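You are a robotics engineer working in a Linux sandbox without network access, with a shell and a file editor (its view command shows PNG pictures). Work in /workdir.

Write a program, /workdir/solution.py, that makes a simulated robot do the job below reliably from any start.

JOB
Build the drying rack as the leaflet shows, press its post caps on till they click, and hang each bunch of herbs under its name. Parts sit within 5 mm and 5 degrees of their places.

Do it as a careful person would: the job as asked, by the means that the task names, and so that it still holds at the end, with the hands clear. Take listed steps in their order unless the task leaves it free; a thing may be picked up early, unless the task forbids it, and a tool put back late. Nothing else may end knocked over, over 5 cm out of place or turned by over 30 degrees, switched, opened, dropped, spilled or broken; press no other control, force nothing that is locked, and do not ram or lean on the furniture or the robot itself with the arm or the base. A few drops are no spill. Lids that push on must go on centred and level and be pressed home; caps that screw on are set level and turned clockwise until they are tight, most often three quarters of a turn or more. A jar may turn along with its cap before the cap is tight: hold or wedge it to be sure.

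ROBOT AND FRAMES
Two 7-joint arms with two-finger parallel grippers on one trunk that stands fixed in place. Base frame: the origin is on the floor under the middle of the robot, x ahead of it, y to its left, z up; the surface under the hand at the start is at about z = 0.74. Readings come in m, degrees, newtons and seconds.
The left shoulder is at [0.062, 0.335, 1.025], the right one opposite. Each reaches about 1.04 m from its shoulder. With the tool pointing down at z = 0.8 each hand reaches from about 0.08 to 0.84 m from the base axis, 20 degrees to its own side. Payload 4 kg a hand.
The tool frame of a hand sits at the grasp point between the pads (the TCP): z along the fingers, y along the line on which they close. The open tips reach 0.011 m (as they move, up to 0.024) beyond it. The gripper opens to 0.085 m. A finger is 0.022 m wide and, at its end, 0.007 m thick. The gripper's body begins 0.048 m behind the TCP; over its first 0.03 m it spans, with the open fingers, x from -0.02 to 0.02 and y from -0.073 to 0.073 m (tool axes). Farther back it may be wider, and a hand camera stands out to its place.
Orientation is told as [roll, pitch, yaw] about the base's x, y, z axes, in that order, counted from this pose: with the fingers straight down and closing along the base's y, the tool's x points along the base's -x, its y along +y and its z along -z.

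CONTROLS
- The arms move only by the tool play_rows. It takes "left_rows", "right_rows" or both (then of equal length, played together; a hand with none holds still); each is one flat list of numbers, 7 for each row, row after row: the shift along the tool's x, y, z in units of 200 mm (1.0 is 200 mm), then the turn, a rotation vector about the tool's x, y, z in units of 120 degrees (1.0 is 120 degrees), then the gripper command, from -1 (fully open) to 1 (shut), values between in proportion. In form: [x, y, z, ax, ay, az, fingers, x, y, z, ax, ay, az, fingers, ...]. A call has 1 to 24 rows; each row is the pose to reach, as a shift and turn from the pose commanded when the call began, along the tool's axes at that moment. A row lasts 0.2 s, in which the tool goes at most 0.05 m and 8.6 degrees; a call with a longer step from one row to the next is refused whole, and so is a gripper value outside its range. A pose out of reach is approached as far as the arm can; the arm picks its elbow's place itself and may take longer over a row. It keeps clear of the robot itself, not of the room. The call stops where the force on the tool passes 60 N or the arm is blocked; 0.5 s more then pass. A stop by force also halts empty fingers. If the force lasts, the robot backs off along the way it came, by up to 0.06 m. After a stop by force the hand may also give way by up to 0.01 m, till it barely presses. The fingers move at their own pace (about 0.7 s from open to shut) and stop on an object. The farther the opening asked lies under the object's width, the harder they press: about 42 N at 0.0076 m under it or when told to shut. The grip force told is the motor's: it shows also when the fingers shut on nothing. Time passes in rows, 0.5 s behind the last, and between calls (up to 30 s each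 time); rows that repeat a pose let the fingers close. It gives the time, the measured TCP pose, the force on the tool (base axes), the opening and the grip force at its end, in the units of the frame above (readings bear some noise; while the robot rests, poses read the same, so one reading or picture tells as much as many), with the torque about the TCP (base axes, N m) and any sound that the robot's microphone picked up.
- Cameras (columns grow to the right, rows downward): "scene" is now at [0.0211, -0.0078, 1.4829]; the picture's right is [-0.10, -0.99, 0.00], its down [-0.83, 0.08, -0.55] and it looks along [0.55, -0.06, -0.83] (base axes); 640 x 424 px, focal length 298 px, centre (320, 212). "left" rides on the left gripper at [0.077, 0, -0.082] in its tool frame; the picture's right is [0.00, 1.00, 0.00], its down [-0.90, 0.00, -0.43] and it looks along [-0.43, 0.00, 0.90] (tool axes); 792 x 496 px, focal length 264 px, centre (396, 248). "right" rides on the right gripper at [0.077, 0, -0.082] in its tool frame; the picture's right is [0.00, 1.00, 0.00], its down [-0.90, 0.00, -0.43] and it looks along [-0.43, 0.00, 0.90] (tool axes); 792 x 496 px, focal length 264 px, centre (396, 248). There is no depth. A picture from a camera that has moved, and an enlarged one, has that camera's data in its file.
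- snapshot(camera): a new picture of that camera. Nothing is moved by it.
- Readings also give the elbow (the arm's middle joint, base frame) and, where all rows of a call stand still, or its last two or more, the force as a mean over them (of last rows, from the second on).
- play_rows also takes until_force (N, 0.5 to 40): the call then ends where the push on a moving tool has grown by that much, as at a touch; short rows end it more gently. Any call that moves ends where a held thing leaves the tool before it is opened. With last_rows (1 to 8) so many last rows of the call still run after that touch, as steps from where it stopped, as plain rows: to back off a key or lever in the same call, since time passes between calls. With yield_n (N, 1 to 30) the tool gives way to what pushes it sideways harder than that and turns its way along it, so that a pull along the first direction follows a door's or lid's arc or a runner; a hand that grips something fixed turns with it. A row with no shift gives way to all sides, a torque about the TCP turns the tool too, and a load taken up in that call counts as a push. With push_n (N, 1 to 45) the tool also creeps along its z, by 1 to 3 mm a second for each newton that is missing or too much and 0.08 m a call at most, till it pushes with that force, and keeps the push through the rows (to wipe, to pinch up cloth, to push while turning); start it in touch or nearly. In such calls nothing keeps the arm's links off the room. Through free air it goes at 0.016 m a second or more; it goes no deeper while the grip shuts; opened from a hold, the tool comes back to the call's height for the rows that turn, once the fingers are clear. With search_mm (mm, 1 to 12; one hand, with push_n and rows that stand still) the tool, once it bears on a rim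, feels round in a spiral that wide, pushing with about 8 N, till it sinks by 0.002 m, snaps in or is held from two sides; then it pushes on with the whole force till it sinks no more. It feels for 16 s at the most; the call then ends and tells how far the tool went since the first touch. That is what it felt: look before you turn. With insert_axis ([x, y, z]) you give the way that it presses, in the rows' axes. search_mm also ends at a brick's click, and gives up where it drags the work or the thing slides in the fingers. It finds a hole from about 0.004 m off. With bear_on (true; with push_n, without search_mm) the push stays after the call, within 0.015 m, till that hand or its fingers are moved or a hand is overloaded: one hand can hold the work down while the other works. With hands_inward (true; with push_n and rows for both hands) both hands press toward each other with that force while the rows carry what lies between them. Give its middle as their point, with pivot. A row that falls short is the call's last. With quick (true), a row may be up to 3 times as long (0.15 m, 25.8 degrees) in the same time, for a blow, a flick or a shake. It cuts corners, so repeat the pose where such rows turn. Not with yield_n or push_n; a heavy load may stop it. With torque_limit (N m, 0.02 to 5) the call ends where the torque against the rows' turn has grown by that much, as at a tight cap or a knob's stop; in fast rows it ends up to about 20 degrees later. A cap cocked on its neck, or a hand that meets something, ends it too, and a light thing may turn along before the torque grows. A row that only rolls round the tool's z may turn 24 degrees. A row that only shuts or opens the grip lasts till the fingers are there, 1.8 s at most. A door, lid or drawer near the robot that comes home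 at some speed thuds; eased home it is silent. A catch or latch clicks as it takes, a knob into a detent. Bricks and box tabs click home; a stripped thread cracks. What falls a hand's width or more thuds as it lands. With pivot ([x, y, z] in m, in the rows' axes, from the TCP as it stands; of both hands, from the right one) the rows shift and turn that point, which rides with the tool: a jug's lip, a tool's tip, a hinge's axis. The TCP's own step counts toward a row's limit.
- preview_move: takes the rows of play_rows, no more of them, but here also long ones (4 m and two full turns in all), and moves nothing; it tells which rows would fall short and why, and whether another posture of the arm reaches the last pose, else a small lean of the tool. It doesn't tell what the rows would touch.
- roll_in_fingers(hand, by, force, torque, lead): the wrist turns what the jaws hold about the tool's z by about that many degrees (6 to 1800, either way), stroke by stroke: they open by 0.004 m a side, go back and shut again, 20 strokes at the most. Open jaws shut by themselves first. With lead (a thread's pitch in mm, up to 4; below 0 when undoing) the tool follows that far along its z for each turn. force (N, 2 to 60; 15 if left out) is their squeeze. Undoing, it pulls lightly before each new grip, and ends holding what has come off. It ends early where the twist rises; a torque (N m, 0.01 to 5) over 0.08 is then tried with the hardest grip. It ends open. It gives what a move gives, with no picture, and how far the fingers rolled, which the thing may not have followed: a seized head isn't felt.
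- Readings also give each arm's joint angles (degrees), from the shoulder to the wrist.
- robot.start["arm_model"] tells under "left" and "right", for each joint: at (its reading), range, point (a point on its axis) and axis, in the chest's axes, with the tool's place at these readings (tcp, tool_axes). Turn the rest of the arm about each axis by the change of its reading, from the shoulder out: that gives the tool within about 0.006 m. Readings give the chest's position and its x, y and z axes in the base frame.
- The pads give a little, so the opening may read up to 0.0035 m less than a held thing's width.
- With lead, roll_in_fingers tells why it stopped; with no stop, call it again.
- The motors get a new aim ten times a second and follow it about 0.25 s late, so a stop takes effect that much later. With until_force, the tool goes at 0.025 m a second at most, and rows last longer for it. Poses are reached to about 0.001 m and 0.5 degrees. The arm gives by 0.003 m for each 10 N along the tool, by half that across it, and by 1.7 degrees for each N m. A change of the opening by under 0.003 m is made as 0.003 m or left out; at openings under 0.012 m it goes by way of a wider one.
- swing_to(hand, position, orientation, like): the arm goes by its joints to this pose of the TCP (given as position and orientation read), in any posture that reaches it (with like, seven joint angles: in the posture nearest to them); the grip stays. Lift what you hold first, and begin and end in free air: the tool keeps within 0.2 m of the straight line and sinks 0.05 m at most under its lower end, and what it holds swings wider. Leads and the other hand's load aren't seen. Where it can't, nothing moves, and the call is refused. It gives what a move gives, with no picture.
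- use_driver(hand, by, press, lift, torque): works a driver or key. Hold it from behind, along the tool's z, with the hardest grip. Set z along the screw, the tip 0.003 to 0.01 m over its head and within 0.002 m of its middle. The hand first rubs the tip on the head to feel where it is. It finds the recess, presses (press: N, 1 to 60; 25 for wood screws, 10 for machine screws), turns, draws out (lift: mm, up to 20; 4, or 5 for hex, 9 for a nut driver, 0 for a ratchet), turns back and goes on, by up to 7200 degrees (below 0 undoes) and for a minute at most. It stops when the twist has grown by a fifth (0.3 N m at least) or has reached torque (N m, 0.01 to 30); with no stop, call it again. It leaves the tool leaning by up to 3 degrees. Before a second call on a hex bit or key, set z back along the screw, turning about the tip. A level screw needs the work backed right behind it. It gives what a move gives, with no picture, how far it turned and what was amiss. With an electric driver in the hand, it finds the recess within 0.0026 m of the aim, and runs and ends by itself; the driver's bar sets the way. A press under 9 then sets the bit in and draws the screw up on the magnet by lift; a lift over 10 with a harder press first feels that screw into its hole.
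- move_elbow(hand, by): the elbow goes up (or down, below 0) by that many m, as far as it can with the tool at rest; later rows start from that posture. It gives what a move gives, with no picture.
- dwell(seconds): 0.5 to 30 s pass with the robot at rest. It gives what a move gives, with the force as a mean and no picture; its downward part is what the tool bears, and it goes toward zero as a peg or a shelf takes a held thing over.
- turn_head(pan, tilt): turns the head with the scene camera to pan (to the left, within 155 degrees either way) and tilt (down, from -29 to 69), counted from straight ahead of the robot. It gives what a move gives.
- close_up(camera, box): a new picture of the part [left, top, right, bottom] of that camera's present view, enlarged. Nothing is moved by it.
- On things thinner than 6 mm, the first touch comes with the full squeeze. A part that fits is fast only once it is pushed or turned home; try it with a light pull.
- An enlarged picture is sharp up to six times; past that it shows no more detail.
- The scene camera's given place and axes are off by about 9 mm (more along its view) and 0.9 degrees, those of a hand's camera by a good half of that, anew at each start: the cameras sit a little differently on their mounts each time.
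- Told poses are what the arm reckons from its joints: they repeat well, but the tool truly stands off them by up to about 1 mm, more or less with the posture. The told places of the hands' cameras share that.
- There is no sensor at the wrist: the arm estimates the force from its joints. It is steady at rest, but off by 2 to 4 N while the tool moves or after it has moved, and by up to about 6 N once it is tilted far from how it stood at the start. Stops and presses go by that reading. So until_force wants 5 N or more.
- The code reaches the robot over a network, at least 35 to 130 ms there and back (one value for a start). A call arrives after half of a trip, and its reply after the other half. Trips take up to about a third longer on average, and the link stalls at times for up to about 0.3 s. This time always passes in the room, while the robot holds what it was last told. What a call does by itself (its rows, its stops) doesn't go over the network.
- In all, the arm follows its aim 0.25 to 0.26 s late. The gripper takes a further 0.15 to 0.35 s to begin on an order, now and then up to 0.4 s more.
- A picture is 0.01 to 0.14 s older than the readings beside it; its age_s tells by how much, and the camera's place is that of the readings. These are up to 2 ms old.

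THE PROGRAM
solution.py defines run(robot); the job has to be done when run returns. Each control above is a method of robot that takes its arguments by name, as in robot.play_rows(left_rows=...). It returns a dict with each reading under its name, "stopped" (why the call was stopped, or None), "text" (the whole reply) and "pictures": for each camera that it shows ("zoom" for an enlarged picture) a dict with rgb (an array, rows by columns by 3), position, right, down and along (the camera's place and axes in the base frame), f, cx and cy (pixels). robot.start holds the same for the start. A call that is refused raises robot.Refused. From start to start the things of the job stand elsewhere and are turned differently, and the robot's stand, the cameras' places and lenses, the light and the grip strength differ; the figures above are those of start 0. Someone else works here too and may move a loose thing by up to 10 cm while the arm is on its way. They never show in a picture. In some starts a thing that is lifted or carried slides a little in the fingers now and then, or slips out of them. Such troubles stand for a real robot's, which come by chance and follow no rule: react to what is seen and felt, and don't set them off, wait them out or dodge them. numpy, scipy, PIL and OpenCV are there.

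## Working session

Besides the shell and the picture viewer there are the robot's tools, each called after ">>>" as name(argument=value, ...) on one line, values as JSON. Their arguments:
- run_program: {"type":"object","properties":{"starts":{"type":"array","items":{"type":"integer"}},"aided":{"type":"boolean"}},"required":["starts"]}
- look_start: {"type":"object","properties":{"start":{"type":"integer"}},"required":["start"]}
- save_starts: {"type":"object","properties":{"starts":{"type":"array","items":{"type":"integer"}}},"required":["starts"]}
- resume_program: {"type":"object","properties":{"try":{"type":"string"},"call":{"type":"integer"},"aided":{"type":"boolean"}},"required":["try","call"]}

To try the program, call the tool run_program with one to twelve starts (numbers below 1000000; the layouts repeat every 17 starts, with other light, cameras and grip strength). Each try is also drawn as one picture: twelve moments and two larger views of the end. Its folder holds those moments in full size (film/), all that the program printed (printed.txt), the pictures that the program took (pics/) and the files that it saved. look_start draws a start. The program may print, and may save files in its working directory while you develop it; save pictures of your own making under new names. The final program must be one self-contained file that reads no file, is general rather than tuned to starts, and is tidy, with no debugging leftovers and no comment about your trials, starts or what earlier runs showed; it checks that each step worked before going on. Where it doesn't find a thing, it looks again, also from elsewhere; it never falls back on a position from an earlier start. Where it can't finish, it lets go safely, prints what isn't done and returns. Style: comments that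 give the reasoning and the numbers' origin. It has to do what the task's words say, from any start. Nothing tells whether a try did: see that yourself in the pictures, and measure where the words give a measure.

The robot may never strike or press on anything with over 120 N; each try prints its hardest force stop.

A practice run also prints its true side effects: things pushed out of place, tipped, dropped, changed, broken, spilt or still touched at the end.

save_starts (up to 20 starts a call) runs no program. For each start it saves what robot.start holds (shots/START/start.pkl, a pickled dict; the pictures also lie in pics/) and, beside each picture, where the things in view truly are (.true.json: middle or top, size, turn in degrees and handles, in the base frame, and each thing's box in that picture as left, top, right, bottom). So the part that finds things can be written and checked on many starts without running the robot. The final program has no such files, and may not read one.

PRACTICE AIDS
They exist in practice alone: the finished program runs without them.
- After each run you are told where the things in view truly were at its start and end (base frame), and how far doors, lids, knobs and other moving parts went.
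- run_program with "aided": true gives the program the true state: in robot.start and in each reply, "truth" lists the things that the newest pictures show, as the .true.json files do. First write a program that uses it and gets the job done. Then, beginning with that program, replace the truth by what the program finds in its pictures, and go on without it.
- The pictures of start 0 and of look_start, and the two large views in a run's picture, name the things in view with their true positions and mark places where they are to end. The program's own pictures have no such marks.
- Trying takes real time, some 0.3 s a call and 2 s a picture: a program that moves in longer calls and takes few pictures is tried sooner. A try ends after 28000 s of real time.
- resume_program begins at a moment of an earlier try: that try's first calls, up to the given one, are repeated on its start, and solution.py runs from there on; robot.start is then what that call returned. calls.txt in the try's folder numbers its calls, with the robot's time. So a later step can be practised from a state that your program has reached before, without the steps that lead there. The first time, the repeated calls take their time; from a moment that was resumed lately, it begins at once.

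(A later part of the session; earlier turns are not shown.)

View /tmp/a.png

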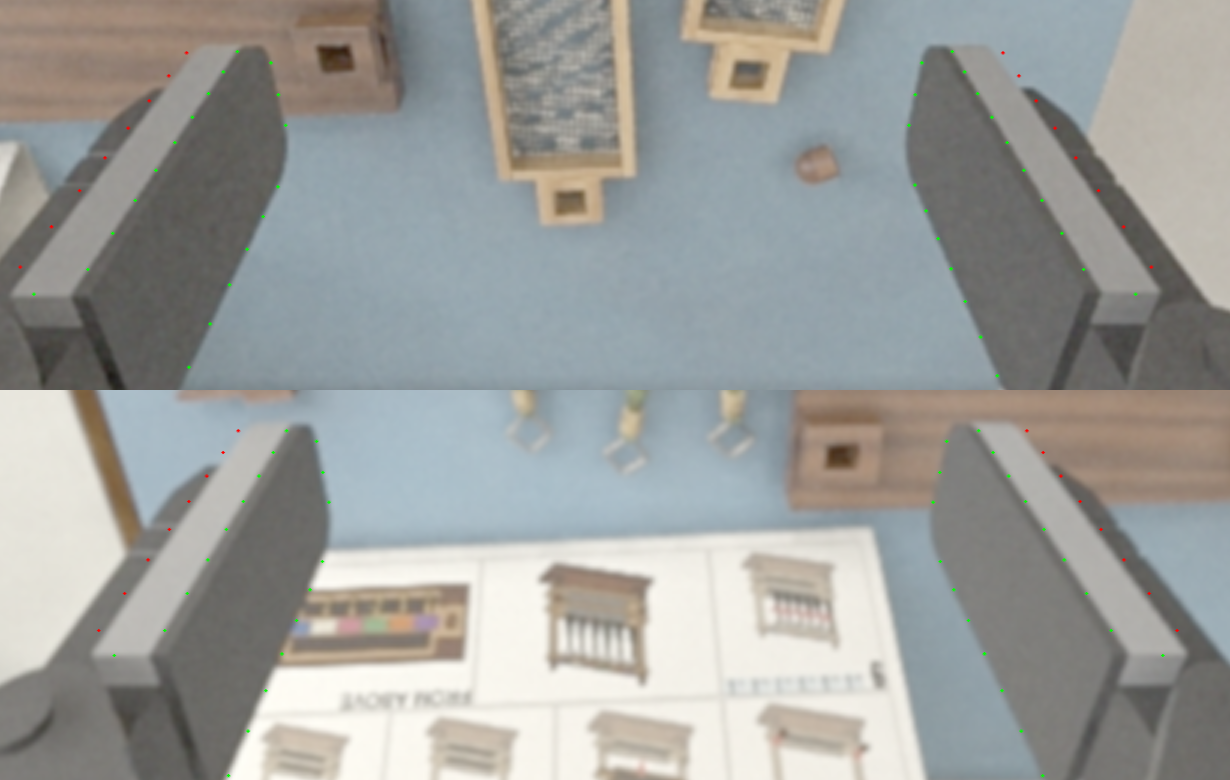

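```bash
cd /workdir && wc -l src/* && cat src/20_shape.py src/25_parts.py
```

```text
    79 src/10_geom.py
   122 src/20_shape.py
   167 src/25_parts.py
   229 src/30_fit.py
   230 src/35_find.py
   115 src/40_kin.py
    51 src/45_clear.py
   309 src/50_hand.py
    92 src/55_holds.py
   164 src/60_bench.py
   267 src/70_handling.py
    52 src/75_site.py
    77 src/76_rack.py
   192 src/78_fitting.py
   262 src/80_build.py
  2408 total
# ---------------------------------------------------------------- shapes of the parts

class Shape:
    """What a camera sees of a part: straight edges, outlines of round rods, and the boxes
    that hide them. It is built in mm and kept in m."""

    BEVEL = 0.6 * MM  # the wood's edges are eased by about this radius

    def __init__(self):
        self.boxes, self.lines, self.rods = [], [], []

    def solid(self, lo, hi):
        self.boxes.append(np.sort(np.array([lo, hi], float), axis=0) * MM)

    def line(self, a, b, n1=(0, 0, 0), n2=(0, 0, 0)):
        """An edge from a to b; n1 and n2 are the normals of the faces that meet in it."""
        self.lines.append([np.array(a, float) * MM, np.array(b, float) * MM, n1, n2])

    def box_edges(self, lo, hi, without=()):
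        """A box's edges, without those on the faces named as (axis, 0 for low or 1 for high)."""
        ends = np.sort(np.array([lo, hi], float), axis=0)
        for k in range(3):
            i, j = (k + 1) % 3, (k + 2) % 3
            for si, sj in itertools.product((0, 1), repeat=2):
                if (i, si) not in without and (j, sj) not in without:
                    a, b = ends.copy()
                    a[i] = b[i] = ends[si, i]
                    a[j] = b[j] = ends[sj, j]
                    self.line(a, b, (2 * si - 1) * np.eye(3)[i], (2 * sj - 1) * np.eye(3)[j])

    def box(self, lo, hi, without=()):
        self.solid(lo, hi)
        self.box_edges(lo, hi, without)

    def mouth(self, centre, u, v, normal):
        """The rim of a rectangular hole with the half sides u and v."""
        c, u, v = (np.array(w, float) for w in (centre, u, v))
        for a, b in ((u, v), (-u, v), (v, u), (-v, u)):
            self.line(c + a - b, c + a + b, normal, -unit(a))

    def collar(self, x, outer, hole, z0, z1, without=()):
        """A square block at x with an upright square hole."""
        o, h = outer / 2, hole / 2
        self.box_edges((x - o, -o, z0), (x + o, o, z1), without)
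        for s in (-1, 1):
            self.solid((x - o, s * h, z0), (x + o, s * o, z1))
            self.solid((x + s * h, -o, z0), (x + s * o, o, z1))
        self.mouth((x, 0, z1), h * X, h * Y, Z)

    def ring(self, centre, u, v, radius, pieces=16):
        t = np.linspace(0, 2 * np.pi, pieces + 1)[:, None]
        r = radius / np.cos(np.pi / pieces)  # the pieces touch the circle at their middles
        points = np.array(centre, float) + r * (np.cos(t) * u + np.sin(t) * v)
            self.line(a, b)

    def rod(self, a, b, radius, end_radius=None):
        self.rods.append(np.r_[a, b, radius, radius if end_radius is None else end_radius] * MM)

    def done(self):
        self.boxes = np.array(self.boxes).reshape(-1, 2, 3)
        self.lines = np.array(self.lines, float).reshape(-1, 4, 3)
        self.rods = np.array(self.rods).reshape(-1, 8)
        return self

    @staticmethod
    def joined(pieces):
        """One shape of several (shape, pose), none of them turned but by right angles."""
        s = Shape()
        for shape, T in pieces:
            s.boxes += list(np.sort(apply(T, shape.boxes), axis=1))
            s.lines += list(np.concatenate([apply(T, shape.lines[:, :2]), shape.lines[:, 2:] @ T[:3, :3].T], axis=1))
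            s.rods += list(np.hstack([apply(T, shape.rods[:, :3]), apply(T, shape.rods[:, 3:6]), shape.rods[:, 6:]]))
        return s.done()

    def edges(self, eye):
        """Both ends of every edge as seen from eye, in the part's frame."""
        a, b, n1, n2 = self.lines.transpose(1, 0, 2)
        # An eased edge shows where its rounding is grazed by the view, or else at its middle.
        across = unit(np.cross(b - a, eye - a))
        across *= np.sign(np.sum(across * (n1 + n2), 1, keepdims=True))
        outline = np.sum(n1 * (eye - a), 1) * np.sum(n2 * (eye - a), 1) < 0
        inward = self.BEVEL * (np.where(outline[:, None], across, unit(n1 + n2)) - n1 - n2)
        p, q, rp, rq = self.rods[:, :3], self.rods[:, 3:6], self.rods[:, 6:7], self.rods[:, 7:]
        side = unit(np.cross(q - p, eye - p))
        return (np.vstack([a + inward, p + rp * side, p - rp * side]),
                np.vstack([b + inward, q + rq * side, q - rq * side]))


def hidden(boxes, points, eye, margin=0.0):
    """Which points lie behind one of the boxes (shrunk by margin), seen from eye."""
    if not len(boxes):
        return np.zeros(len(points), bool)
    if len(boxes) > 4:  # most rays miss the box around them all
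        near = hidden(np.array([[boxes.min((0, 1)), boxes.max((0, 1))]]), points, eye)
        near[near] = np.any([hidden(boxes[i:i + 4], points[near], eye, margin) for i in range(0, len(boxes), 4)], axis=0)
        return near
    ray = eye - points
    ray = np.where(np.abs(ray) < 1e-9, 1e-9, ray)[:, None]
    t0 = (boxes[None, :, 0] + margin - points[:, None]) / ray
    t1 = (boxes[None, :, 1] - margin - points[:, None]) / ray
    enter, leave = np.minimum(t0, t1).max(2), np.maximum(t0, t1).min(2)
    return ((enter < leave) & (leave > 0) & (enter < 1)).any(1)


def tip_reach(opening):
    """How far the finger tips stand beyond the TCP: they swing forward as they close, on
    links of 57 mm, from 11 mm when open to 24 mm."""
    return np.sqrt(0.057 ** 2 - (opening / 2 - 0.006) ** 2) - 0.0328


def finger_boxes(opening):
    """Pads, links and palm of a gripper as boxes in its tool frame."""
    y, z = opening / 2, tip_reach(opening)
    boxes = [[(-0.038, -0.045, -0.16), (0.038, 0.045, -0.075)], [(-0.02, -0.045, -0.08), (0.02, 0.045, -0.048)]]
    for s in (-1, 1):
        boxes += [[(-0.0115, s * y, z - 0.038), (0.0115, s * (y + 0.008), z + 0.0005)],
                  [(-0.0145, s * (y + 0.001), z - 0.055), (0.0145, s * (y + 0.027), z - 0.036)],
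                  [(-0.02, s * y * 0.5, -0.08), (0.02, s * (y * 0.6 + 0.048), z - 0.048)]]
    return np.sort(np.array(boxes), axis=1)


# The sizes are in mm, measured on the parts in close pictures. The rack's frame is the base's:
# x along it, y to the back, z up from its underside. The lettered side is its front.
POST_X = 135           # sockets, screen ears and rail holes from the middle
SOCKET_TOP = 34
SOCKET_FLOOR = 4
POST_SHOULDER = 241    # from the post's foot, as are the next two
POST_TIP = 270
KEY_HOLES = (52, 94)   # middles of the 9 x 13 holes for the 8 x 12 keys
RAIL_HEIGHT = 18
PEG_PITCH = 39
PEG_TIP = 49           # from the rail's middle line; the knob is its last 6 mm
LOOP = 13.5            # from the middle of a bunch's diamond loop to its corners


def base_shape():
    s = Shape()
    s.box((-160, -55, 0), (160, 55, 18.5))
    for x in (-POST_X, POST_X):
        s.collar(x, 44, 20.8, 18.5, SOCKET_TOP, without=[(2, 0)])
    return s.done()


def post_shape():
    """Its foot is at the origin and its key holes run along y."""
    s = Shape()
    s.box((-10, -10, 0), (10, 10, POST_SHOULDER))
    s.rod((0, 0, POST_SHOULDER), (0, 0, POST_TIP - 3), 6)
    s.rod((0, 0, POST_TIP - 3), (0, 0, POST_TIP), 6, 3.5)
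    s.ring((0, 0, POST_TIP), X, Y, 3.5, 8)
    s.solid((-4.5, -4.5, POST_SHOULDER), (4.5, 4.5, POST_TIP))
    for z, side in itertools.product(KEY_HOLES, (-1, 1)):
        s.mouth((0, 10 * side, z), 4.5 * X, 6.4 * Z, side * Y)
    return s.done()


def screen_shape():
    s = Shape()
    s.box_edges((-113, -45, 0), (113, 45, 16))
    s.mouth((0, 0, 16), 105 * X, 37 * Y, Z)
    for side in (-1, 1):
        s.solid((-113, 45 * side, 0), (113, 37 * side, 16))
        s.solid((114 * side, -45, 0), (105 * side, 45, 16))
        s.collar(POST_X * side, 42, 22.5, 0, 16, without=[(0, int(side < 0))])
        s.mouth((POST_X * side, 0, 0), 11.25 * X, 11.25 * Y, -Z)
    return s.done()


def peg_x(index):
    return (index - 2.5) * PEG_PITCH


def rail_shape():
    """Its pegs point to the front, each under a 37 x 17 label."""
    s = Shape()
    s.box((-152, -12, 0), (152, 12, RAIL_HEIGHT))
    for side, z in itertools.product((-1, 1), (0, RAIL_HEIGHT)):
        s.ring((POST_X * side, 0, z), X, Y, 6.5)
    for x in map(peg_x, range(6)):
        s.rod((x, -12, 9), (x, 6 - PEG_TIP, 9), 2.9)
        s.rod((x, 6 - PEG_TIP, 9), (x, 3.5 - PEG_TIP, 9), 3, 4.8)
        s.rod((x, 2.5 - PEG_TIP, 9), (x, -PEG_TIP, 9), 4.8, 2.8)
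        s.solid((x - 2.2, -12, 6.8), (x + 2.2, -PEG_TIP, 11.2))
        corners = np.array([(-1, -1, 0), (1, -1, 0), (1, 1, 0), (-1, 1, 0)]) * (18.5, 8.5, 0) + (x, 0, RAIL_HEIGHT)
        for i in range(4):
            s.line(corners[i - 1], corners[i])
    return s.done()


def key_shape():
    """Its shaft runs along y from the origin, where the head begins. The tip tapers sideways only."""
    s = Shape()
    s.box((-10, -29, -6), (10, 0, 6))
    s.box((-4, 0, -6), (4, 37, 6), without=[(1, 0), (1, 1)])
    s.solid((-1.6, 37, -6), (1.6, 42, 6))
    for a in (-1, 1):
        s.line((-1.6, 42, 6 * a), (1.6, 42, 6 * a), Y, a * Z)
        s.line((1.6 * a, 42, -6), (1.6 * a, 42, 6))
        for b in (-1, 1):
            s.line((4 * a, 37, 6 * b), (1.6 * a, 42, 6 * b), a * X, b * Z)
    return s.done()


def cap_shape():
    """Its mouth is at the origin and its dome at +z."""
    s = Shape()
    profile = ((0, 11), (15, 11), (19, 10.3), (23, 8.4), (26, 5.5))
    for (z0, r0), (z1, r1) in zip(profile, profile[1:]):
        s.rod((0, 0, z0), (0, 0, z1), r0, r1)
    s.ring((0, 0, 0), X, Y, 10.8)
    s.ring((0, 0, 0), X, Y, 6.3, 12)
    s.solid((-9.8, -4.5, 0), (9.8, 4.5, 19))
    s.solid((-4.5, -9.8, 0), (4.5, 9.8, 19))
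    s.solid((-7.6, -7.6, 0), (7.6, 7.6, 20))
    s.solid((-4, -4, 0), (4, 4, 27))
    return s.done()


def bunch_shape():
    """The middle of its loop is the origin; it hangs along -z, and a peg passes along y."""
    s = Shape()
    corners = LOOP * np.array([X, Z, -X, -Z])
    for i in range(4):
        s.rod(corners[i - 1], corners[i], 1.1)
    s.rod((0, 0, -36), (0, 0, -19), 6.2)      # the twine
    s.rod((0, 0, -19), (0, 0, -13.5), 4.5)    # the stems' ends
    s.solid((-4.3, -4.3, -50), (4.3, 4.3, -14))
    s.solid((-8, -7, -70), (8, 7, -50))
    s.solid((-13, -11, -104), (13, 11, -70))
    return s.done()


def pad_shape(opening):
    """What a hand's own camera sees of its 22 x 37.5 pads, in the tool frame: the dark inner
    faces and the pale strips beside them."""
    s = Shape()
    y, z = opening / 2 / MM, tip_reach(opening) / MM
    for side in (-1, 1):
        s.line((-11, side * y, z - 3), (-11, side * y, z - 37))
        s.line((-8, side * y, z), (8, side * y, z))
        for out in (1.1, 7.2):
            s.line((11, side * (y + out), z - 3), (11, side * (y + out), z - 37))
        s.line((11, side * (y + 1.5), z - 37.5), (11, side * (y + 7), z - 37.5))
    return s.done()


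class Kind:
    """A kind of part: its shape, how many the kit has, its outer bulk (boxes, mm), its tone
    and the ways it can lie on the table, the usual one first."""

    def __init__(self, name, shape, count, bulk, tone, lies):
        self.name, self.shape, self.count, self.tone = name, shape, count, tone
        self.bulk = np.sort(np.array(bulk, float), axis=1) * MM
        self.corners = np.array([c for lo, hi in self.bulk for c in itertools.product(*zip(lo, hi))])
        self.middle = (self.corners.min(0) + self.corners.max(0)) / 2
        self.length = np.ptp(self.corners, axis=0).max()
        self.balls = self.filled()
        self.rests = [shift(z=-apply(R, self.corners - self.middle)[:, 2].min()) @ R @ pose(-self.middle) for R in lies]

    def filled(self):
        """The bulk filled with balls (x, y, z, radius), for keeping it clear while it is carried."""
        balls = []
        for lo, hi in self.bulk:
            radius = max((hi - lo).min() / 2, 6 * MM)
            steps = [np.linspace(a + radius, b - radius, int((b - a) / radius / 2.5) + 1) if b - a > 2.6 * radius
                     else [(a + b) / 2] for a, b in zip(lo, hi)]
            balls += [(*c, 1.3 * radius) for c in itertools.product(*steps)]
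        return np.array(balls)


FLAT = np.eye(4)
BASE = Kind("base", base_shape(), 1, [[(-160, -55, 0), (160, 55, 18.5)], [(-157, -22, 18), (-113, 22, 34)],
                                      [(113, -22, 18), (157, 22, 34)]], "dark", [FLAT])
POST = Kind("post", post_shape(), 2, [[(-10, -10, 0), (10, 10, 241)], [(-6, -6, 241), (6, 6, 270)]], "light",
            [turn(Y, 90), turn(X, 90)])
SCREEN = Kind("screen", screen_shape(), 2,
              [[(-113, -45, 0), (113, -37, 16)], [(-113, 37, 0), (113, 45, 16)], [(-113, -45, 0), (-105, 45, 16)],
               [(105, -45, 0), (113, 45, 16)], [(-156, -21, 0), (-113, 21, 16)], [(113, -21, 0), (156, 21, 16)]],
              "light", [FLAT])
RAIL = Kind("rail", rail_shape(), 1, [[(-152, -12, 0), (152, 12, 18)]]
            + [[(peg_x(i) - 4, -PEG_TIP, 5), (peg_x(i) + 4, -12, 13)] for i in range(6)], "light", [FLAT])
KEY = Kind("key", key_shape(), 4, [[(-10, -29, -6), (10, 0, 6)], [(-4, 0, -6), (4, 42, 6)]], "dark", [FLAT])
CAP = Kind("cap", cap_shape(), 2, [[(-11, -11, 0), (11, 11, 20)], [(-7, -7, 20), (7, 7, 28)]], "dark", [turn(X, 90)])
BUNCH = Kind("bunch", bunch_shape(), 6, [[(-15, -12, -108), (15, 12, -68)], [(-9, -8, -68), (9, 8, -48)],
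                                         [(-6, -6, -48), (6, 6, -14)], [(-14, -1, -14), (14, 1, 15)]], "herb", [turn(X, 90)])
KINDS = (SCREEN, BASE, RAIL, POST, BUNCH, KEY, CAP)  # large first: their outlines hold look-alikes of the small
```

```bash
cd /workdir && cat src/45_clear.py src/50_hand.py
```

```text
# ---------------------------------------------------------------- keeping clear

def hand_balls(opening):
    """A gripper with its camera and wrist as balls (x, y, z, radius) in the tool frame."""
    y, z = opening / 2 / MM, tip_reach(opening) / MM
    balls = [(0, 0, -92, 42), (0, 0, -130, 47), (0, 0, -175, 50), (0, 0, -220, 50), (0, 0, -265, 52),
             (77, 0, -90, 24), (50, 0, -112, 26), (-45, 0, -100, 22)]
    for s in (-1, 1):
        balls += [(x, s * (y + 3.8), z - back, 3.8) for x in (-7.2, 0, 7.2) for back in (3.8, 13, 22, 31)]
        balls += [(0, s * (y + 14), z - 47, 14), (60, s * 25, -155, 33), (0, s * 22, -68, 22)]
        balls += [(x, s * (0.6 * y + 34), -62, 15) for x in (-6, 6)]
    return np.array(balls) * MM


def placed(balls, poses):
    """Balls given in a frame, for each of that frame's poses."""
    poses = np.reshape(poses, (-1, 4, 4))
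    centres = balls[:, :3] @ poses[:, :3, :3].transpose(0, 2, 1) + poses[:, None, :3, 3]
    return np.concatenate([centres, np.broadcast_to(balls[:, 3:], centres.shape[:2] + (1,))], axis=2)


def behind(balls, points, eye):
    """Which points the balls hide from eye."""
    far, near = np.linalg.norm(points - eye, axis=1), np.linalg.norm(balls[:, :3] - eye, axis=1)
    cone = np.sqrt(np.maximum(0, 1 - (balls[:, 3] / near) ** 2)).astype(np.float32)
    cosines = unit(points - eye).astype(np.float32) @ unit(balls[:, :3] - eye).T.astype(np.float32)
    return ((cosines > cone) & (far[:, None] > near)).any(1)


class Obstacles:
    """What a hand must keep clear of: things as (boxes, pose), and balls."""

    FAR = 0.04  # wider gaps are not told apart

    def __init__(self, things, balls):
        boxes = [(apply(T, box.mean(0)), T[:3, :3], np.ptp(box, axis=0) / 2, 0) for some, T in things for box in some]
        boxes += [(ball[:3], np.eye(3), np.zeros(3), ball[3]) for ball in balls]
        self.centres, self.axes, self.halves, self.radii = map(np.array, zip(*boxes))
        self.sizes = np.linalg.norm(self.halves, axis=1) + self.radii

    def gap(self, balls):
        """The least gap for each set of balls (sets, balls, 4)."""
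        flat = balls.reshape(-1, 4)
        b, o = np.nonzero(cdist(flat[:, :3], self.centres) < flat[:, 3:] + self.sizes + self.FAR)
        local = np.einsum("ni,nij->nj", flat[b, :3] - self.centres[o], self.axes[o])
        gaps = np.linalg.norm(np.maximum(np.abs(local) - self.halves[o], 0), axis=1) - flat[b, 3] - self.radii[o]
        least = np.full(len(balls), self.FAR)
        np.minimum.at(least, b // balls.shape[1], gaps)
        return least


# ---------------------------------------------------------------- the robot

DOWN = turn(Y, 180)  # the tool at orientation [0, 0, 0]
OPEN = 0.085
# Where the cameras are told to ride on the tools: the mean of many readings, as one is 0.5 mm off.
RIDES = {name: shift(0.077, 0, z) @ turn(Y, -25.48) @ turn(Z, 90) for name, z in (("left", -0.0807), ("right", -0.0816))}


class Trouble(Exception):
    """A step did not go as planned."""


class NoWay(Trouble):
    """An arm can't get where it should."""


class Body:
    """The robot with its latest readings."""

    def __init__(self, robot):
        self.robot, self.reading, self.clicked = robot, robot.start, False
        self.hands = [Hand(self, "left"), Hand(self, "right")]
        self.scene = Camera(self, "scene")

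    def call(self, control, **arguments):
        try:
            reply = getattr(self.robot, control)(**arguments)
        except self.robot.Refused as refusal:
            raise NoWay(f"{control} was refused ({refusal})") from refusal
        if "time" in reply:  # a picture comes without readings
            self.reading = reply
            self.clicked |= "click" in reply["text"].lower()
            for hand in self.hands:
                hand.tool = hand.read_tool()
        return reply


class Camera:
    """A camera on a hand or on the head, with the correction of its told place."""

    def __init__(self, body, name, hand=None):
        self.body, self.name, self.hand = body, name, hand
        self.mount = np.eye(4)
        self.table = None  # the bare table's colour in this camera
        self.first = View(self, body.robot.start["pictures"][name])
        self.told = RIDES[name] if hand else self.first.T

    def carrier(self):
        return self.hand.tool if self.hand else np.eye(4)

    @property
    def on_tool(self):
        return self.told @ self.mount

    def place(self):
        return self.carrier() @ self.on_tool

    def correct(self, change, views):
        self.mount = self.mount @ change
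        for view in views:
            if view.camera is self:
                view.T = view.T @ change

    def look(self, points=None):
        """A new view: the whole picture, or as enlarged as will still show the points."""
        whole, box = self.first.size, None
        if points is not None:
            uv = np.clip(self.first.project(points, self.place())[0], 0, whole)
            size = whole * max((np.ptp(uv, axis=0) / whole).max() * 1.1, 1 / 6)  # sharp up to six times
            if size[0] < 0.8 * whole[0]:
                corner = np.clip((uv.min(0) + uv.max(0) - size) / 2, 0, whole - size)
                box = [int(v) for v in np.r_[corner, corner + size]]
        reply = self.body.call("close_up", camera=self.name, box=box) if box else self.body.call("snapshot", camera=self.name)
        picture = reply["pictures"]["zoom" if box else self.name]
        if self.hand:  # a picture tells the hand's pose more finely than a reading does
            self.hand.tool = camera_pose(picture) @ inv(self.told)
        else:
            self.told = camera_pose(picture)
        return View(self, picture, self.mount, self.blocked())

    def blocked(self):
        """A test for what the robot hides from this camera as it stands now."""
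        balls = np.vstack([h.limbs(h.q)[0] if h is self.hand else h.balls(h.q, False)[0] for h in self.body.hands])
        if not self.hand:
            return lambda points, eye: behind(balls, points, eye)
        into, fingers = inv(self.hand.tool), finger_boxes(self.hand.width)
        return lambda points, eye: behind(balls, points, eye) | hidden(fingers, apply(into, points), apply(into, eye))


class Hand:
    """One arm with its gripper. load is the part it holds, grip that part's pose in the tool
    frame, and gripped the opening that was read on it."""

    def __init__(self, body, name):
        self.body, self.name = body, name
        start = body.reading
        self.chain = Chain(start["arm_model"][name], pose(start["chest position"], np.array(start["chest axes"]).T))
        self.side = np.sign(self.chain.shoulder[1])
        self.opening, self.load, self.grip, self.gripped = OPEN, None, None, 0.0
        self.tool = self.read_tool()
        self.camera = Camera(body, name, self)
        # Its parking places beside the shoulder, near and far, and the room that it takes at the far one.
        self.parks = [shift(x, y * self.side, z) @ turn(Z, 180 + yaw * self.side) @ DOWN
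                      for x, y, z, yaw in ((0.32, 0.52, 1.08, 45), (0.1, 0.72, 1.12, 80))]
        self.parked = Obstacles([], self.balls(self.chain.postures(self.parks[1])[0])[0])

    def read(self, what):
        return np.array(self.body.reading[f"{self.name}_{what}"])

    def read_tool(self):
        R = Rotation.from_euler("xyz", self.read("orientation"), degrees=True).as_matrix()
        return pose(self.read("position"), R) @ DOWN

    @property
    def q(self):
        return self.read("joint angles")

    @property
    def width(self):
        return float(self.read("width"))

    @property
    def emptied(self):
        """Whether its load has slipped out, so that the fingers have closed further."""
        return self.load is not None and self.width < self.gripped - 3.5 * MM

    @property
    def other(self):
        return self.body.hands[self is self.body.hands[0]]

    def limbs(self, q):
        """Upper arm and forearm as balls, for each posture."""
        shoulder, elbow, wrist = self.chain.forward(q)[1][:, [1, 3, 5]].transpose(1, 0, 2)
        centres = [a + t * (b - a) for a, b, count in ((shoulder, elbow, 6), (elbow, wrist, 5))
                   for t in np.arange(1, count + 1) / count]
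        return np.concatenate([np.stack(centres, axis=1), np.full((len(elbow), len(centres), 1), 0.062)], axis=2)

    def bulk(self, opening):
        """The gripper with what it holds, or else opened that far, as balls in the tool frame."""
        if not self.load:
            return hand_balls(opening)
        return np.vstack([hand_balls(self.width), placed(self.load.kind.balls, self.grip)[0]])

    def balls(self, q, loaded=True):
        """The whole arm as balls, for each posture."""
        balls = self.bulk(max(self.width, self.opening)) if loaded else hand_balls(max(self.width, self.opening))
        return np.concatenate([self.limbs(q), placed(balls, self.chain.forward(q)[0])], axis=1)

    # ---- moves along a given way

    def play(self, poses, **options):
        """One call's rows through these poses of the TCP. Returns why it stopped, or None."""
        moves = [untwist(inv(self.tool) @ T) for T in poses]
        rows = [[*(x[:3] / 0.2), *(np.degrees(x[3:]) / 120), 1 - 2 * self.opening / OPEN] for x in moves]
        stopped = self.body.call("play_rows", **{f"{self.name}_rows": np.ravel(rows).tolist()}, **options)["stopped"]
        if self.emptied:
            raise Trouble(f"the {self.load.kind.name} slipped out of the {self.name} hand")
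        # Readings scatter more than the arm does, so a short move is mostly taken on trust.
        miss = (poses[-1] - self.tool)[:3, 3]
        if not stopped and np.linalg.norm(miss) < 2.5 * MM:
            self.tool = pose(miss * max(0, 0.8 - np.linalg.norm(moves[-1][:3]) / 0.1)) @ self.tool
        return stopped

    def follow(self, poses, step=0.045, degrees=8.0):
        """Goes through poses in free air, by at most these steps a row."""
        for rows in paced([self.tool] + list(poses), step, degrees):
            stopped = self.play(rows)
            if stopped or stride(self.tool, rows[-1], 0.01, 3) > 1:
                raise Trouble(f"the {self.name} arm fell short of its way ({stopped})")

    def go(self, T, step=0.025):
        self.follow([T], step, 6.0)

    def hone(self, T, points=np.zeros((1, 3)), tolerance=0.3 * MM):
        """Goes to T, and corrects until these points of the tool frame are where they belong. The
        wrist has 0.6 degrees of play, so a smaller turn is made up for by a shift where that will do."""
        for _ in range(5):
            errors = apply(T, points) - apply(self.tool, points)
            if apart(self.tool, T)[1] > 0.7 or np.linalg.norm(errors[0] - errors[-1]) > 3 * tolerance:
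                self.go(T, 0.01)
            elif np.linalg.norm(errors.mean(0)) > tolerance:
                self.go(pose(errors.mean(0)) @ self.tool, 0.01)

    def feel(self, move, force, step=1.5 * MM):
        """Creeps by move, or until the push grows by force. Tells whether it met something. A stop
        takes 0.25 s, so at 1.5 mm a row the arm (0.3 mm per N) presses some 6 N harder."""
        poses = straight([self.tool, pose(move) @ self.tool], step, 2)[1:]
        return any(self.play(poses[i:i + 24], until_force=force) for i in range(0, len(poses), 24))

    def grope(self, way):
        """Presses along way and feels round in a spiral till the load sinks in."""
        self.play([self.tool], push_n=10, search_mm=4, insert_axis=(way @ self.tool[:3, :3]).tolist())

    def fingers(self, opening):
        """Opens or shuts the fingers; a single row lasts till they are there."""
        self.opening = float(np.clip(opening, 0, OPEN))
        self.play([self.tool])

    def let_go(self):
        """Opens the fingers by 5 mm a side and draws the hand back along them."""
        part, self.load = self.load, None
        part.T = self.tool @ self.grip
        self.fingers(self.gripped + 0.01)
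        self.go(self.tool @ shift(z=-0.07), 0.015)

    # ---- moves by a way of its own

    def ways(self, poses, obstacles):
        """Postures at the first pose from which straight moves reach the others, with their strains."""
        q = self.chain.postures(poses[0])[:10] if self.chain.stretch(poses) < 1 else []
        return self.usable(q, poses, obstacles) if len(q) else (np.zeros((0, 7)), np.zeros(0))

    def ease(self, poses, obstacles):
        """What it costs the arm to get to the first pose and on to the others; infinite if it can't."""
        goals, strains = self.ways(poses, obstacles)
        return np.min(strains + np.linalg.norm(goals - self.q, axis=1) / 150, initial=np.inf)

    def usable(self, q, poses, obstacles):
        steps, strain = self.chain.trace(q, straight(poses))
        clear = obstacles.gap(self.limbs(steps.reshape(-1, 7))).reshape(len(steps), -1).min(0) > 0.005
        clear &= self.other.parked.gap(self.balls(steps[0], False)) > 0.025
        strain = strain + (steps[0, :, 5] < 0)  # to bend the wrist the other way takes a swing
        good = clear & np.isfinite(strain)
        return np.atleast_2d(q)[good], strain[good]

    def route(self, goal, obstacles):
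        """Postures that lead clear of the obstacles to the goal when joined by even turns of the
        joints, or None. They are picked from postures above both ends and nearer the robot."""
        ends = np.array([self.q, goal])
        mixed = ends[0] + np.array([0, 0, 0.3, 0.5, 0.7, 1, 1])[:, None] * (ends[1] - ends[0])
        seeds, targets = [], []
        for q, T in zip(mixed[1:-1], self.chain.forward(mixed[1:-1])[0]):
            for back, out, up in itertools.product((0, 0.1, 0.2), (0, 0.15), (0, 0.07, 0.15, 0.25, 0.35)):
                seeds.append(q)
                targets.append(shift(-back, out * self.side, up) @ T)
        vias, arrived = self.chain.solve(np.array(targets), seeds)
        gaps = obstacles.gap(self.balls(ends))
        vias = vias[arrived & np.isfinite(self.chain.strain(vias)) & (obstacles.gap(self.balls(vias)) > 0.03)]
        nodes = np.vstack([ends, vias])
        places = self.chain.forward(nodes)[0][:, :3, 3]
        lengths = cdist(nodes, nodes) + 200 * cdist(places, places) + 15  # degrees; a corner costs 15
        checked = set()
        for _ in range(150):
            before = dijkstra(lengths, indices=0, return_predecessors=True)[1]
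            chain = [1]
            while before[chain[-1]] >= 0:
                chain.append(before[chain[-1]])
            if chain[-1] != 0:
                return None
            for a, b in zip(chain, chain[1:]):
                if (a, b) not in checked:
                    path = joint_path(nodes[[a, b]])
                    # 25 mm all along, but no more near an end than that end has itself.
                    near = cdist(self.chain.forward(path)[0][:, :3, 3], places[:2])
                    if (obstacles.gap(self.balls(path)) < np.minimum(0.025, (gaps - 2 * MM + near / 4).min(1))).any():
                        lengths[a, b] = lengths[b, a] = np.inf
                        break
                    checked.add((a, b))
            else:
                return nodes[chain[::-1]]
        return None

    def travel(self, poses, obstacles):
        """Goes round the obstacles to the first pose, in a posture fit for straight moves to the others."""
        goals, strains = self.ways(poses, obstacles)
        order = np.argsort(strains + np.linalg.norm(goals - self.q, axis=1) / 150)[:3]
        routes = [nodes for nodes in (self.route(goals[i], obstacles) for i in order[:2]) if nodes is not None]
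        if not routes:
            raise NoWay(f"the {self.name} arm finds no way")
        for nodes in routes:
            tools = list(self.chain.forward(joint_path(nodes))[0][1:-1]) + poses[:1]
            # Rows leave the elbow to the arm; they will do if it then arrives as fit as planned.
            steps, strain = self.chain.trace(self.q, tools)
            then = self.usable(steps[-1], poses, obstacles)[1]
            clear = obstacles.gap(self.limbs(steps[:, 0])).min() > 0.005
            if np.isfinite(strain[0]) and clear and len(then) and then[0] < strains[order[0]] + 0.8:
                note("rows", self.name, len(nodes), "to", steps[-1, 0], "strain", then[0], strains[order[0]])  # dev
                return self.follow(tools)
        note("swing", self.name, len(routes[0]), self.q, "to", routes[0][-1], strains[order[0]])  # dev
        for q in routes[0][1:]:
            self.swing(q)
        self.go(poses[0])

    def swing(self, goal):
        """Turns the joints evenly to a posture, by up to 70 degrees at a time and by less where
        that is refused. It doesn't stop with the wrist straight, where a pose leaves the posture open."""
        stops = [q for q in joint_path(np.array([self.q, goal]), 10)[1:-1] if abs(q[5]) > 12] + [goal]
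        count = len(stops)
        while stops:
            count = min(count, max(1, sum(np.abs(q - self.q).max() <= 70 for q in stops)))
            T = self.chain.forward(stops[count - 1])[0][0] @ DOWN
            angles = Rotation.from_matrix(T[:3, :3]).as_euler("xyz", degrees=True)
            try:
                self.body.call("swing_to", hand=self.name, position=T[:3, 3].tolist(), orientation=angles.tolist(),
                               like=stops[count - 1].tolist())
            except NoWay:
                if count == 1:
                    raise
                count //= 2
            else:
                stops, count = stops[count:], len(stops)


def joint_path(nodes, step=4):
    """Postures at most step degrees apart along even turns from node to node."""
    parts = [np.linspace(a, b, int(np.abs(b - a).max() / step) + 2)[1:] for a, b in zip(nodes, nodes[1:])]
    return np.vstack([nodes[:1]] + parts)
```

```bash
cd /workdir && cat src/55_holds.py src/60_bench.py
```

```text
# ---------------------------------------------------------------- how the parts are held, and where they go

class Hold:
    """How a kind of part is held. places are (point between the pads in mm, closing axis or None
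    for a round part, width in mm). For building it in, the fingers must lean towards the part's
    axis along by (least, best, most) degrees. camera is what it costs to have the camera on the
    side that this axis points to, and on the other. The tips stay floor mm above the table."""

    def __init__(self, places, along, lean, camera=(0, 0), floor=1.2):
        self.places, self.along, self.lean, self.camera, self.floor = places, along, lean, camera, floor * MM

    def grips(self, T, level):
        """Every way to take a part that lies at T, as (its pose in the tool frame, width, lean)."""
        for point, axis, width in self.places:
            if axis is not None:
                closings = [T[:3, :3] @ axis]
            else:
                closings = [unit(np.cross(T[:3, 2], Z))] if abs(T[2, 2]) < 0.7 else [X, Y, unit(X + Y), unit(X - Y)]
            p = apply(T, np.array(point) * MM)
            for closing, flip, lean in itertools.product(closings, (0, 180), np.arange(-45, 46, 7.5)):
                if abs(closing[2]) < 0.3:
                    tool = turn(Z, heading(closing) + 90 + flip) @ DOWN @ turn(Y, lean)
                    ahead = tool[:3, 2]
                    lowest = level + self.floor + 11 * MM * np.hypot(*ahead[:2])  # a leaning pad's corner dips
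                    tool[:3, 3] = p + ahead * (min(0.01, (lowest - p[2]) / ahead[2]) - tip_reach(width * MM))
                    yield inv(tool) @ T, width * MM, lean

    def awkwardness(self, grip):
        """How ill a grip suits building the part in; infinite if it won't do."""
        side, _, ahead = grip[:3, :3] @ self.along
        least, best, most = self.lean
        lean = np.degrees(np.arcsin(np.clip(ahead, -1, 1)))
        return ((lean - best) / 20) ** 2 + self.camera[int(side < 0)] if least <= lean <= most else np.inf


# The leans keep the hand off the rack and let its camera see the joint.
HOLDS = {
    BASE: Hold([((x, 0, 27), axis, 44) for x in (-POST_X, POST_X) for axis in (X, Y)], X, (-90, 0, 90), floor=20.5),
    POST: Hold([((0, 0, 118), axis, 20) for axis in (X, Y)], -Z, (20, 38, 48), (0, np.inf)),
    KEY: Hold([((0, -17, 0), X, 20), ((0, -17, 0), Z, 12)], Y, (18, 30, 40), (np.inf, 0)),
    SCREEN: Hold([((0, y, 8), Y, 8) for y in (-41, 41)], X, (-16, 0, 16), floor=5),
    RAIL: Hold([((0, 0, 9), Y, 24)], X, (-25, 0, 25), floor=2),
    CAP: Hold([((0, 0, 15), None, 22)], -Z, (25, 40, 62), (0, 0.7)),
    BUNCH: Hold([((0, 0, -28), None, 12)], -Z, (-10, 12, 35), (0.7, 0)),
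}


# For each kind: the parts that it meets; how far in (mm) it has to be for a picture to tell that it
# has found its joint; and how far short of home it may be let go, since some drop the rest of the way.
FITS = {POST: ((BASE,), 8, 3), KEY: ((BASE, POST), 7, 2.2), SCREEN: ((POST,), 42, 4),
        RAIL: ((POST,), 10, 3), CAP: ((POST, RAIL), 4, 1.5), BUNCH: ((RAIL,), 8, 2)}


class Seat:
    """A place in the rack, in mm. The part goes the last depth mm along way, first meeting the
    rack at the joints, and is then lowered by drop. It may be turned by any of turns about axis."""

    def __init__(self, name, kind, place, way, depth, joints, turns=(0, 180), axis=Z, drop=0.0):
        self.name, self.kind, self.T, self.way = name, kind, pose(np.array(place) * MM), way
        self.depth, self.joints, self.drop = depth * MM, np.array(joints) * MM, drop * MM
        self.turns = [turn(axis, angle) for angle in turns]
        self.hosts, self.entry, self.slack = FITS[kind][0], FITS[kind][1] * MM, FITS[kind][2] * MM

    def before(self, distance):
        """The part's pose in the rack's frame, that far short of the end of its way in."""
        return pose(self.drop * Z - distance * self.way) @ self.T

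    def guess(self, T):
        """The guess that its part sits near T. A bunch may swing and twist on its peg."""
        return Guess(self.kind.shape, T, spread(2, (4, 4, 10)) if self.kind is BUNCH else spread(1.5, 1), T)


def leaflet():
    """The seats in the leaflet's order."""
    sides = (("left", -POST_X), ("right", POST_X))
    top, shoulder = SOCKET_FLOOR + POST_TIP, SOCKET_FLOOR + POST_SHOULDER
    tips = [(x, 0, top) for _, x in sides]
    seats = [Seat(f"the {side} post", POST, (x, 0, SOCKET_FLOOR), -Z, SOCKET_TOP - SOCKET_FLOOR, [(x, 0, SOCKET_TOP)])
             for side, x in sides]
    for name, z in zip(("lower", "upper"), SOCKET_FLOOR + np.array(KEY_HOLES)):
        seats += [Seat(f"the {name} {side} key", KEY, (x, -10, z), Y, 42, [(x, -10, z)], axis=Y) for side, x in sides]
        seats.append(Seat(f"the {name} screen", SCREEN, (0, 0, z + 6), -Z, top - z - 6, tips))
    seats.append(Seat("the rail", RAIL, (0, 0, shoulder), -Z, top - shoulder, tips, turns=(0,)))
    z = shoulder + RAIL_HEIGHT
    seats += [Seat(f"the {side} cap", CAP, (x, 0, z), -Z, top - z, [(x, 0, top)], range(0, 360, 45)) for side, x in sides]
    # The leaflet has the loops 29 mm before the rail's middle line. A loop's top corner comes to
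    # rest on the peg when its middle is 7.8 mm under the peg's axis.
    z = shoulder + RAIL_HEIGHT / 2
    return seats + [Seat(f"the bunch for peg {i + 1}", BUNCH, (x, -29, z - 7.8), Y, PEG_TIP - 29, [(x, -PEG_TIP, z)], drop=7.8)
                    for i, x in enumerate(map(peg_x, range(6)))]


# ---------------------------------------------------------------- the table and what lies on it

# The robot's own trunk with its deck, and the mast that carries its head.
TRUNK = np.array([[(-0.2, -0.42, 0), (0.13, 0.42, 0.89)], [(-0.1, -0.08, 0), (0.08, 0.08, 1.6)]])
LEAFLET_HEIGHT = 0.26


class Part:
    """One part of the kit at the pose T. Once it is built in, seat is its pose in the rack's frame."""

    def __init__(self, kind, T):
        self.kind, self.T, self.seat = kind, T, None
        self.colour = None    # of a bunch's flowers, or of each of the rail's labels
        self.tried = []       # the hands and grips by which it has been taken where it lies
        self.fittings = 0     # how often it has been offered to the rack in its present grip
        self.checked = False  # for the base: whether its front has been told from its back

    @property
    def middle(self):
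        return apply(self.T, self.kind.middle)


class Bench:
    """What is known of the table and the parts."""

    def __init__(self, body):
        self.body, self.parts, self.level = body, [], TABLE
        self.plan = self.top = None  # a grid over the table, and the cells where its top is open
        self.reserved = []           # the room that each seat of the rack will take, as (boxes, pose)
        self.furniture = TRUNK
        self.last_seen = None        # where the part lost last had been

    def lose(self, part):
        self.parts.remove(part)
        self.last_seen = part.middle

    def of(self, kind):
        return [p for p in self.parts if p.kind is kind]

    def resting(self, without=()):
        held = [hand.load for hand in self.body.hands]
        return [p for p in self.parts if p not in held and p not in without]

    def shapes(self, without=()):
        return [(p.kind.shape, p.T) for p in self.resting(without)]

    def carried(self):
        return [(hand.load.kind.shape, hand.tool @ hand.grip) for hand in self.body.hands if hand.load]

    def obstacles(self, without=(), arm=None, balls=(), later=0):
        """The furniture and the parts, with an arm or other balls if given, and with the first
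        seats of the rack as if they were filled."""
        things = [(p.kind.bulk, p.T) for p in self.resting(without)] + [(self.furniture, np.eye(4))]
        return Obstacles(things + self.reserved[:later], arm.balls(arm.q)[0] if arm else balls)

    def covered(self, parts, margin):
        mask = np.zeros(self.plan.shape, bool)
        for part in parts:
            mask |= self.plan.outline(part.kind, part.T, margin)
        return mask

    def bare(self, views, plan):
        """The cells in wide stretches (50 cm2) of bare table."""
        mask = colours(views, plan.points(self.level), of="things").reshape(plan.shape) < 0.3
        patches = label(binary_opening(mask, iterations=2))[0]
        mask = (patches > 0) & (np.bincount(patches.ravel())[patches] * plan.cell ** 2 > 0.005)
        if not mask.any():
            raise Trouble("no table is in view")
        return mask

    def sketch(self, view):
        """Takes the table's corners from a view of the head camera. Until the parts are known,
        all that lies on it counts as 50 mm high, and its back as taken by the leaflet."""
        plan = Plan((0.15, -1.0), (1.4, 1.0), 5 * MM)
        lo, hi = np.percentile(plan.point(np.argwhere(self.bare([view], plan))), (0.3, 99.7), axis=0)
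        self.plan = Plan(lo - 0.04, hi + 0.04, 3 * MM)
        self.furniture = np.vstack([TRUNK, [[(lo[0], -2, 0), (2, 2, self.level + 0.05)], [(hi[0], -2, 0), (2, 2, 2)],
                                            [(lo[0] + 0.4, -2, 0), (2, (lo[1] + hi[1]) / 2, self.level + LEAFLET_HEIGHT)]]])
        return lo, hi

    def furnish(self, views):
        """Takes the open table top from the hands' views. Whatever ends it at the back, leaflet
        or wall, becomes a row of upright boxes."""
        plan = self.plan
        seen = self.bare(views, plan) | self.covered(self.parts, 5 * MM)
        taken = binary_opening(hull(seen) & ~seen, np.ones((15, 15)))  # patches over 45 mm wide
        self.top = hull(seen) & (np.cumsum(taken, axis=0) == 0)
        ends = np.where(self.top, np.arange(plan.shape[0])[:, None], 0).max(0)
        depth = self.top.sum(0)
        inside = np.flatnonzero(depth > 0.3 / plan.cell)
        # The finger tips have to come close to the table, so its box ends 8 mm lower.
        boxes = [[(plan.point(np.argwhere(self.top).min(0))[0], -2, 0), (2, 2, self.level - 8 * MM)],
                 [(plan.point((ends.max(), 0))[0], -2, 0), (2, 2, 2)]]
        for strip in np.array_split(inside, 24):
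            (x, y0, _), (_, y1, _) = plan.point([(ends[strip].min(), strip[0]), (0, strip[-1] + 1)])
            boxes.append([(x, y0, self.level), (x + 0.3, y1, self.level + LEAFLET_HEIGHT)])
        boxes[2][0] = (boxes[2][0][0], -2, self.level)  # the next table has a leaflet too
        self.furniture = np.vstack([TRUNK, boxes])

    def things(self, views):
        """A map of how surely something lies on each cell, apart from the rack."""
        standing = [(p.kind.shape, p.T) for p in self.resting() if p.seat is not None]
        things = colours(views, self.plan.points(self.level + 0.01), standing, "things").reshape(self.plan.shape)
        return np.where(self.top, np.nan_to_num(things, nan=0.3), np.nan).astype(np.float32)

    def missing(self):
        return [kind for kind in KINDS if len(self.of(kind)) < kind.count]

    def search(self, views, tumbled=False):
        """Looks in these views for the parts that are missing; tumbled ones may lie on any side."""
        things = self.things(views)
        for kind in self.missing():
            things[self.covered(self.resting(), 4 * MM)] = 0.3
            rests = kind.rests if tumbled else kind.rests[:1]
            for T in spot(kind, rests, views, self.plan, things, self.level, self.shapes(), kind.count - len(self.of(kind))):
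                part = Part(kind, T)
                part.colour = flowers(T, views) if kind is BUNCH else labels(T, views) if kind is RAIL else None
                self.parts.append(part)

    def calibrate(self, views, parts, mm):
        """Fits parts and cameras together. A hand's camera may only turn about its TCP, since it is
        already set on the pads."""
        cameras = {v.camera: Guess(None, np.eye(4), spread(0.3, 0.25), inv(v.camera.on_tool)) for v in views}
        guesses = [lying(p.kind, p.T, mm, mm / 3, 1.5) for p in parts]
        fit(guesses, views, self.shapes(parts), cameras)
        for camera, guess in cameras.items():
            camera.mount = camera.mount @ guess.T
            note("camera", camera.name, untwist(camera.mount) / spread(1, 1), np.array([g.share for g in guesses]))  # dev
        for part, guess in zip(parts, guesses):
            part.T = guess.T
        self.level = np.median([apply(p.T, p.kind.corners)[:, 2].min() for p in parts])

    def take_stock(self, views):
        """Finds the kit in the hands' first views, and by it their cameras' places."""
        for hand in self.body.hands:
            hand.camera.correct(calibrate_on_pads(hand.camera, views), views)
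        for view in views:
            tones(view)
        for camera, change in reconcile(views, self.plan.points(self.level + 8 * MM)[::3]).items():
            camera.correct(change, views)
            note("rough", camera.name, untwist(camera.mount) / spread(1, 1))  # dev
        self.top = hull(self.bare(views, self.plan))
        things = self.things(views)
        rough = []
        for kind in (BASE, SCREEN):
            poses = [place @ kind.rests[0] for place in candidates(kind, kind.rests[0], self.plan, things, self.level, 4)]
            rough += [Part(kind, T) for T in sorted(poses, key=lambda T: -likeness(kind, T, views))[:kind.count]]
        if not rough:
            raise Trouble("no kit is in view")
        self.calibrate(views, rough, 3.0)
        self.search(views)
        self.calibrate(views, [p for p in self.parts if p.kind.length > 0.2] or rough, 1.0)

    def confirm(self, part, views):
        """Fits a lying part anew, and tells whether it is still there. Its edges show that even
        where glare takes its colour."""
        score, guess = settle(part.kind, part.T, views, self.shapes([part]), 2.0, 1.0 if part.kind.length > 0.2 else 5.0)
        note("confirm", part.kind.name, score, guess.share, guess.shown, untwist(inv(part.T) @ guess.T) / spread(1, 1))  # dev
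        there = score > LIKELY or (guess.share > 0.6 and guess.shown > 30)
        if there:
            part.T = guess.T
        return there
```

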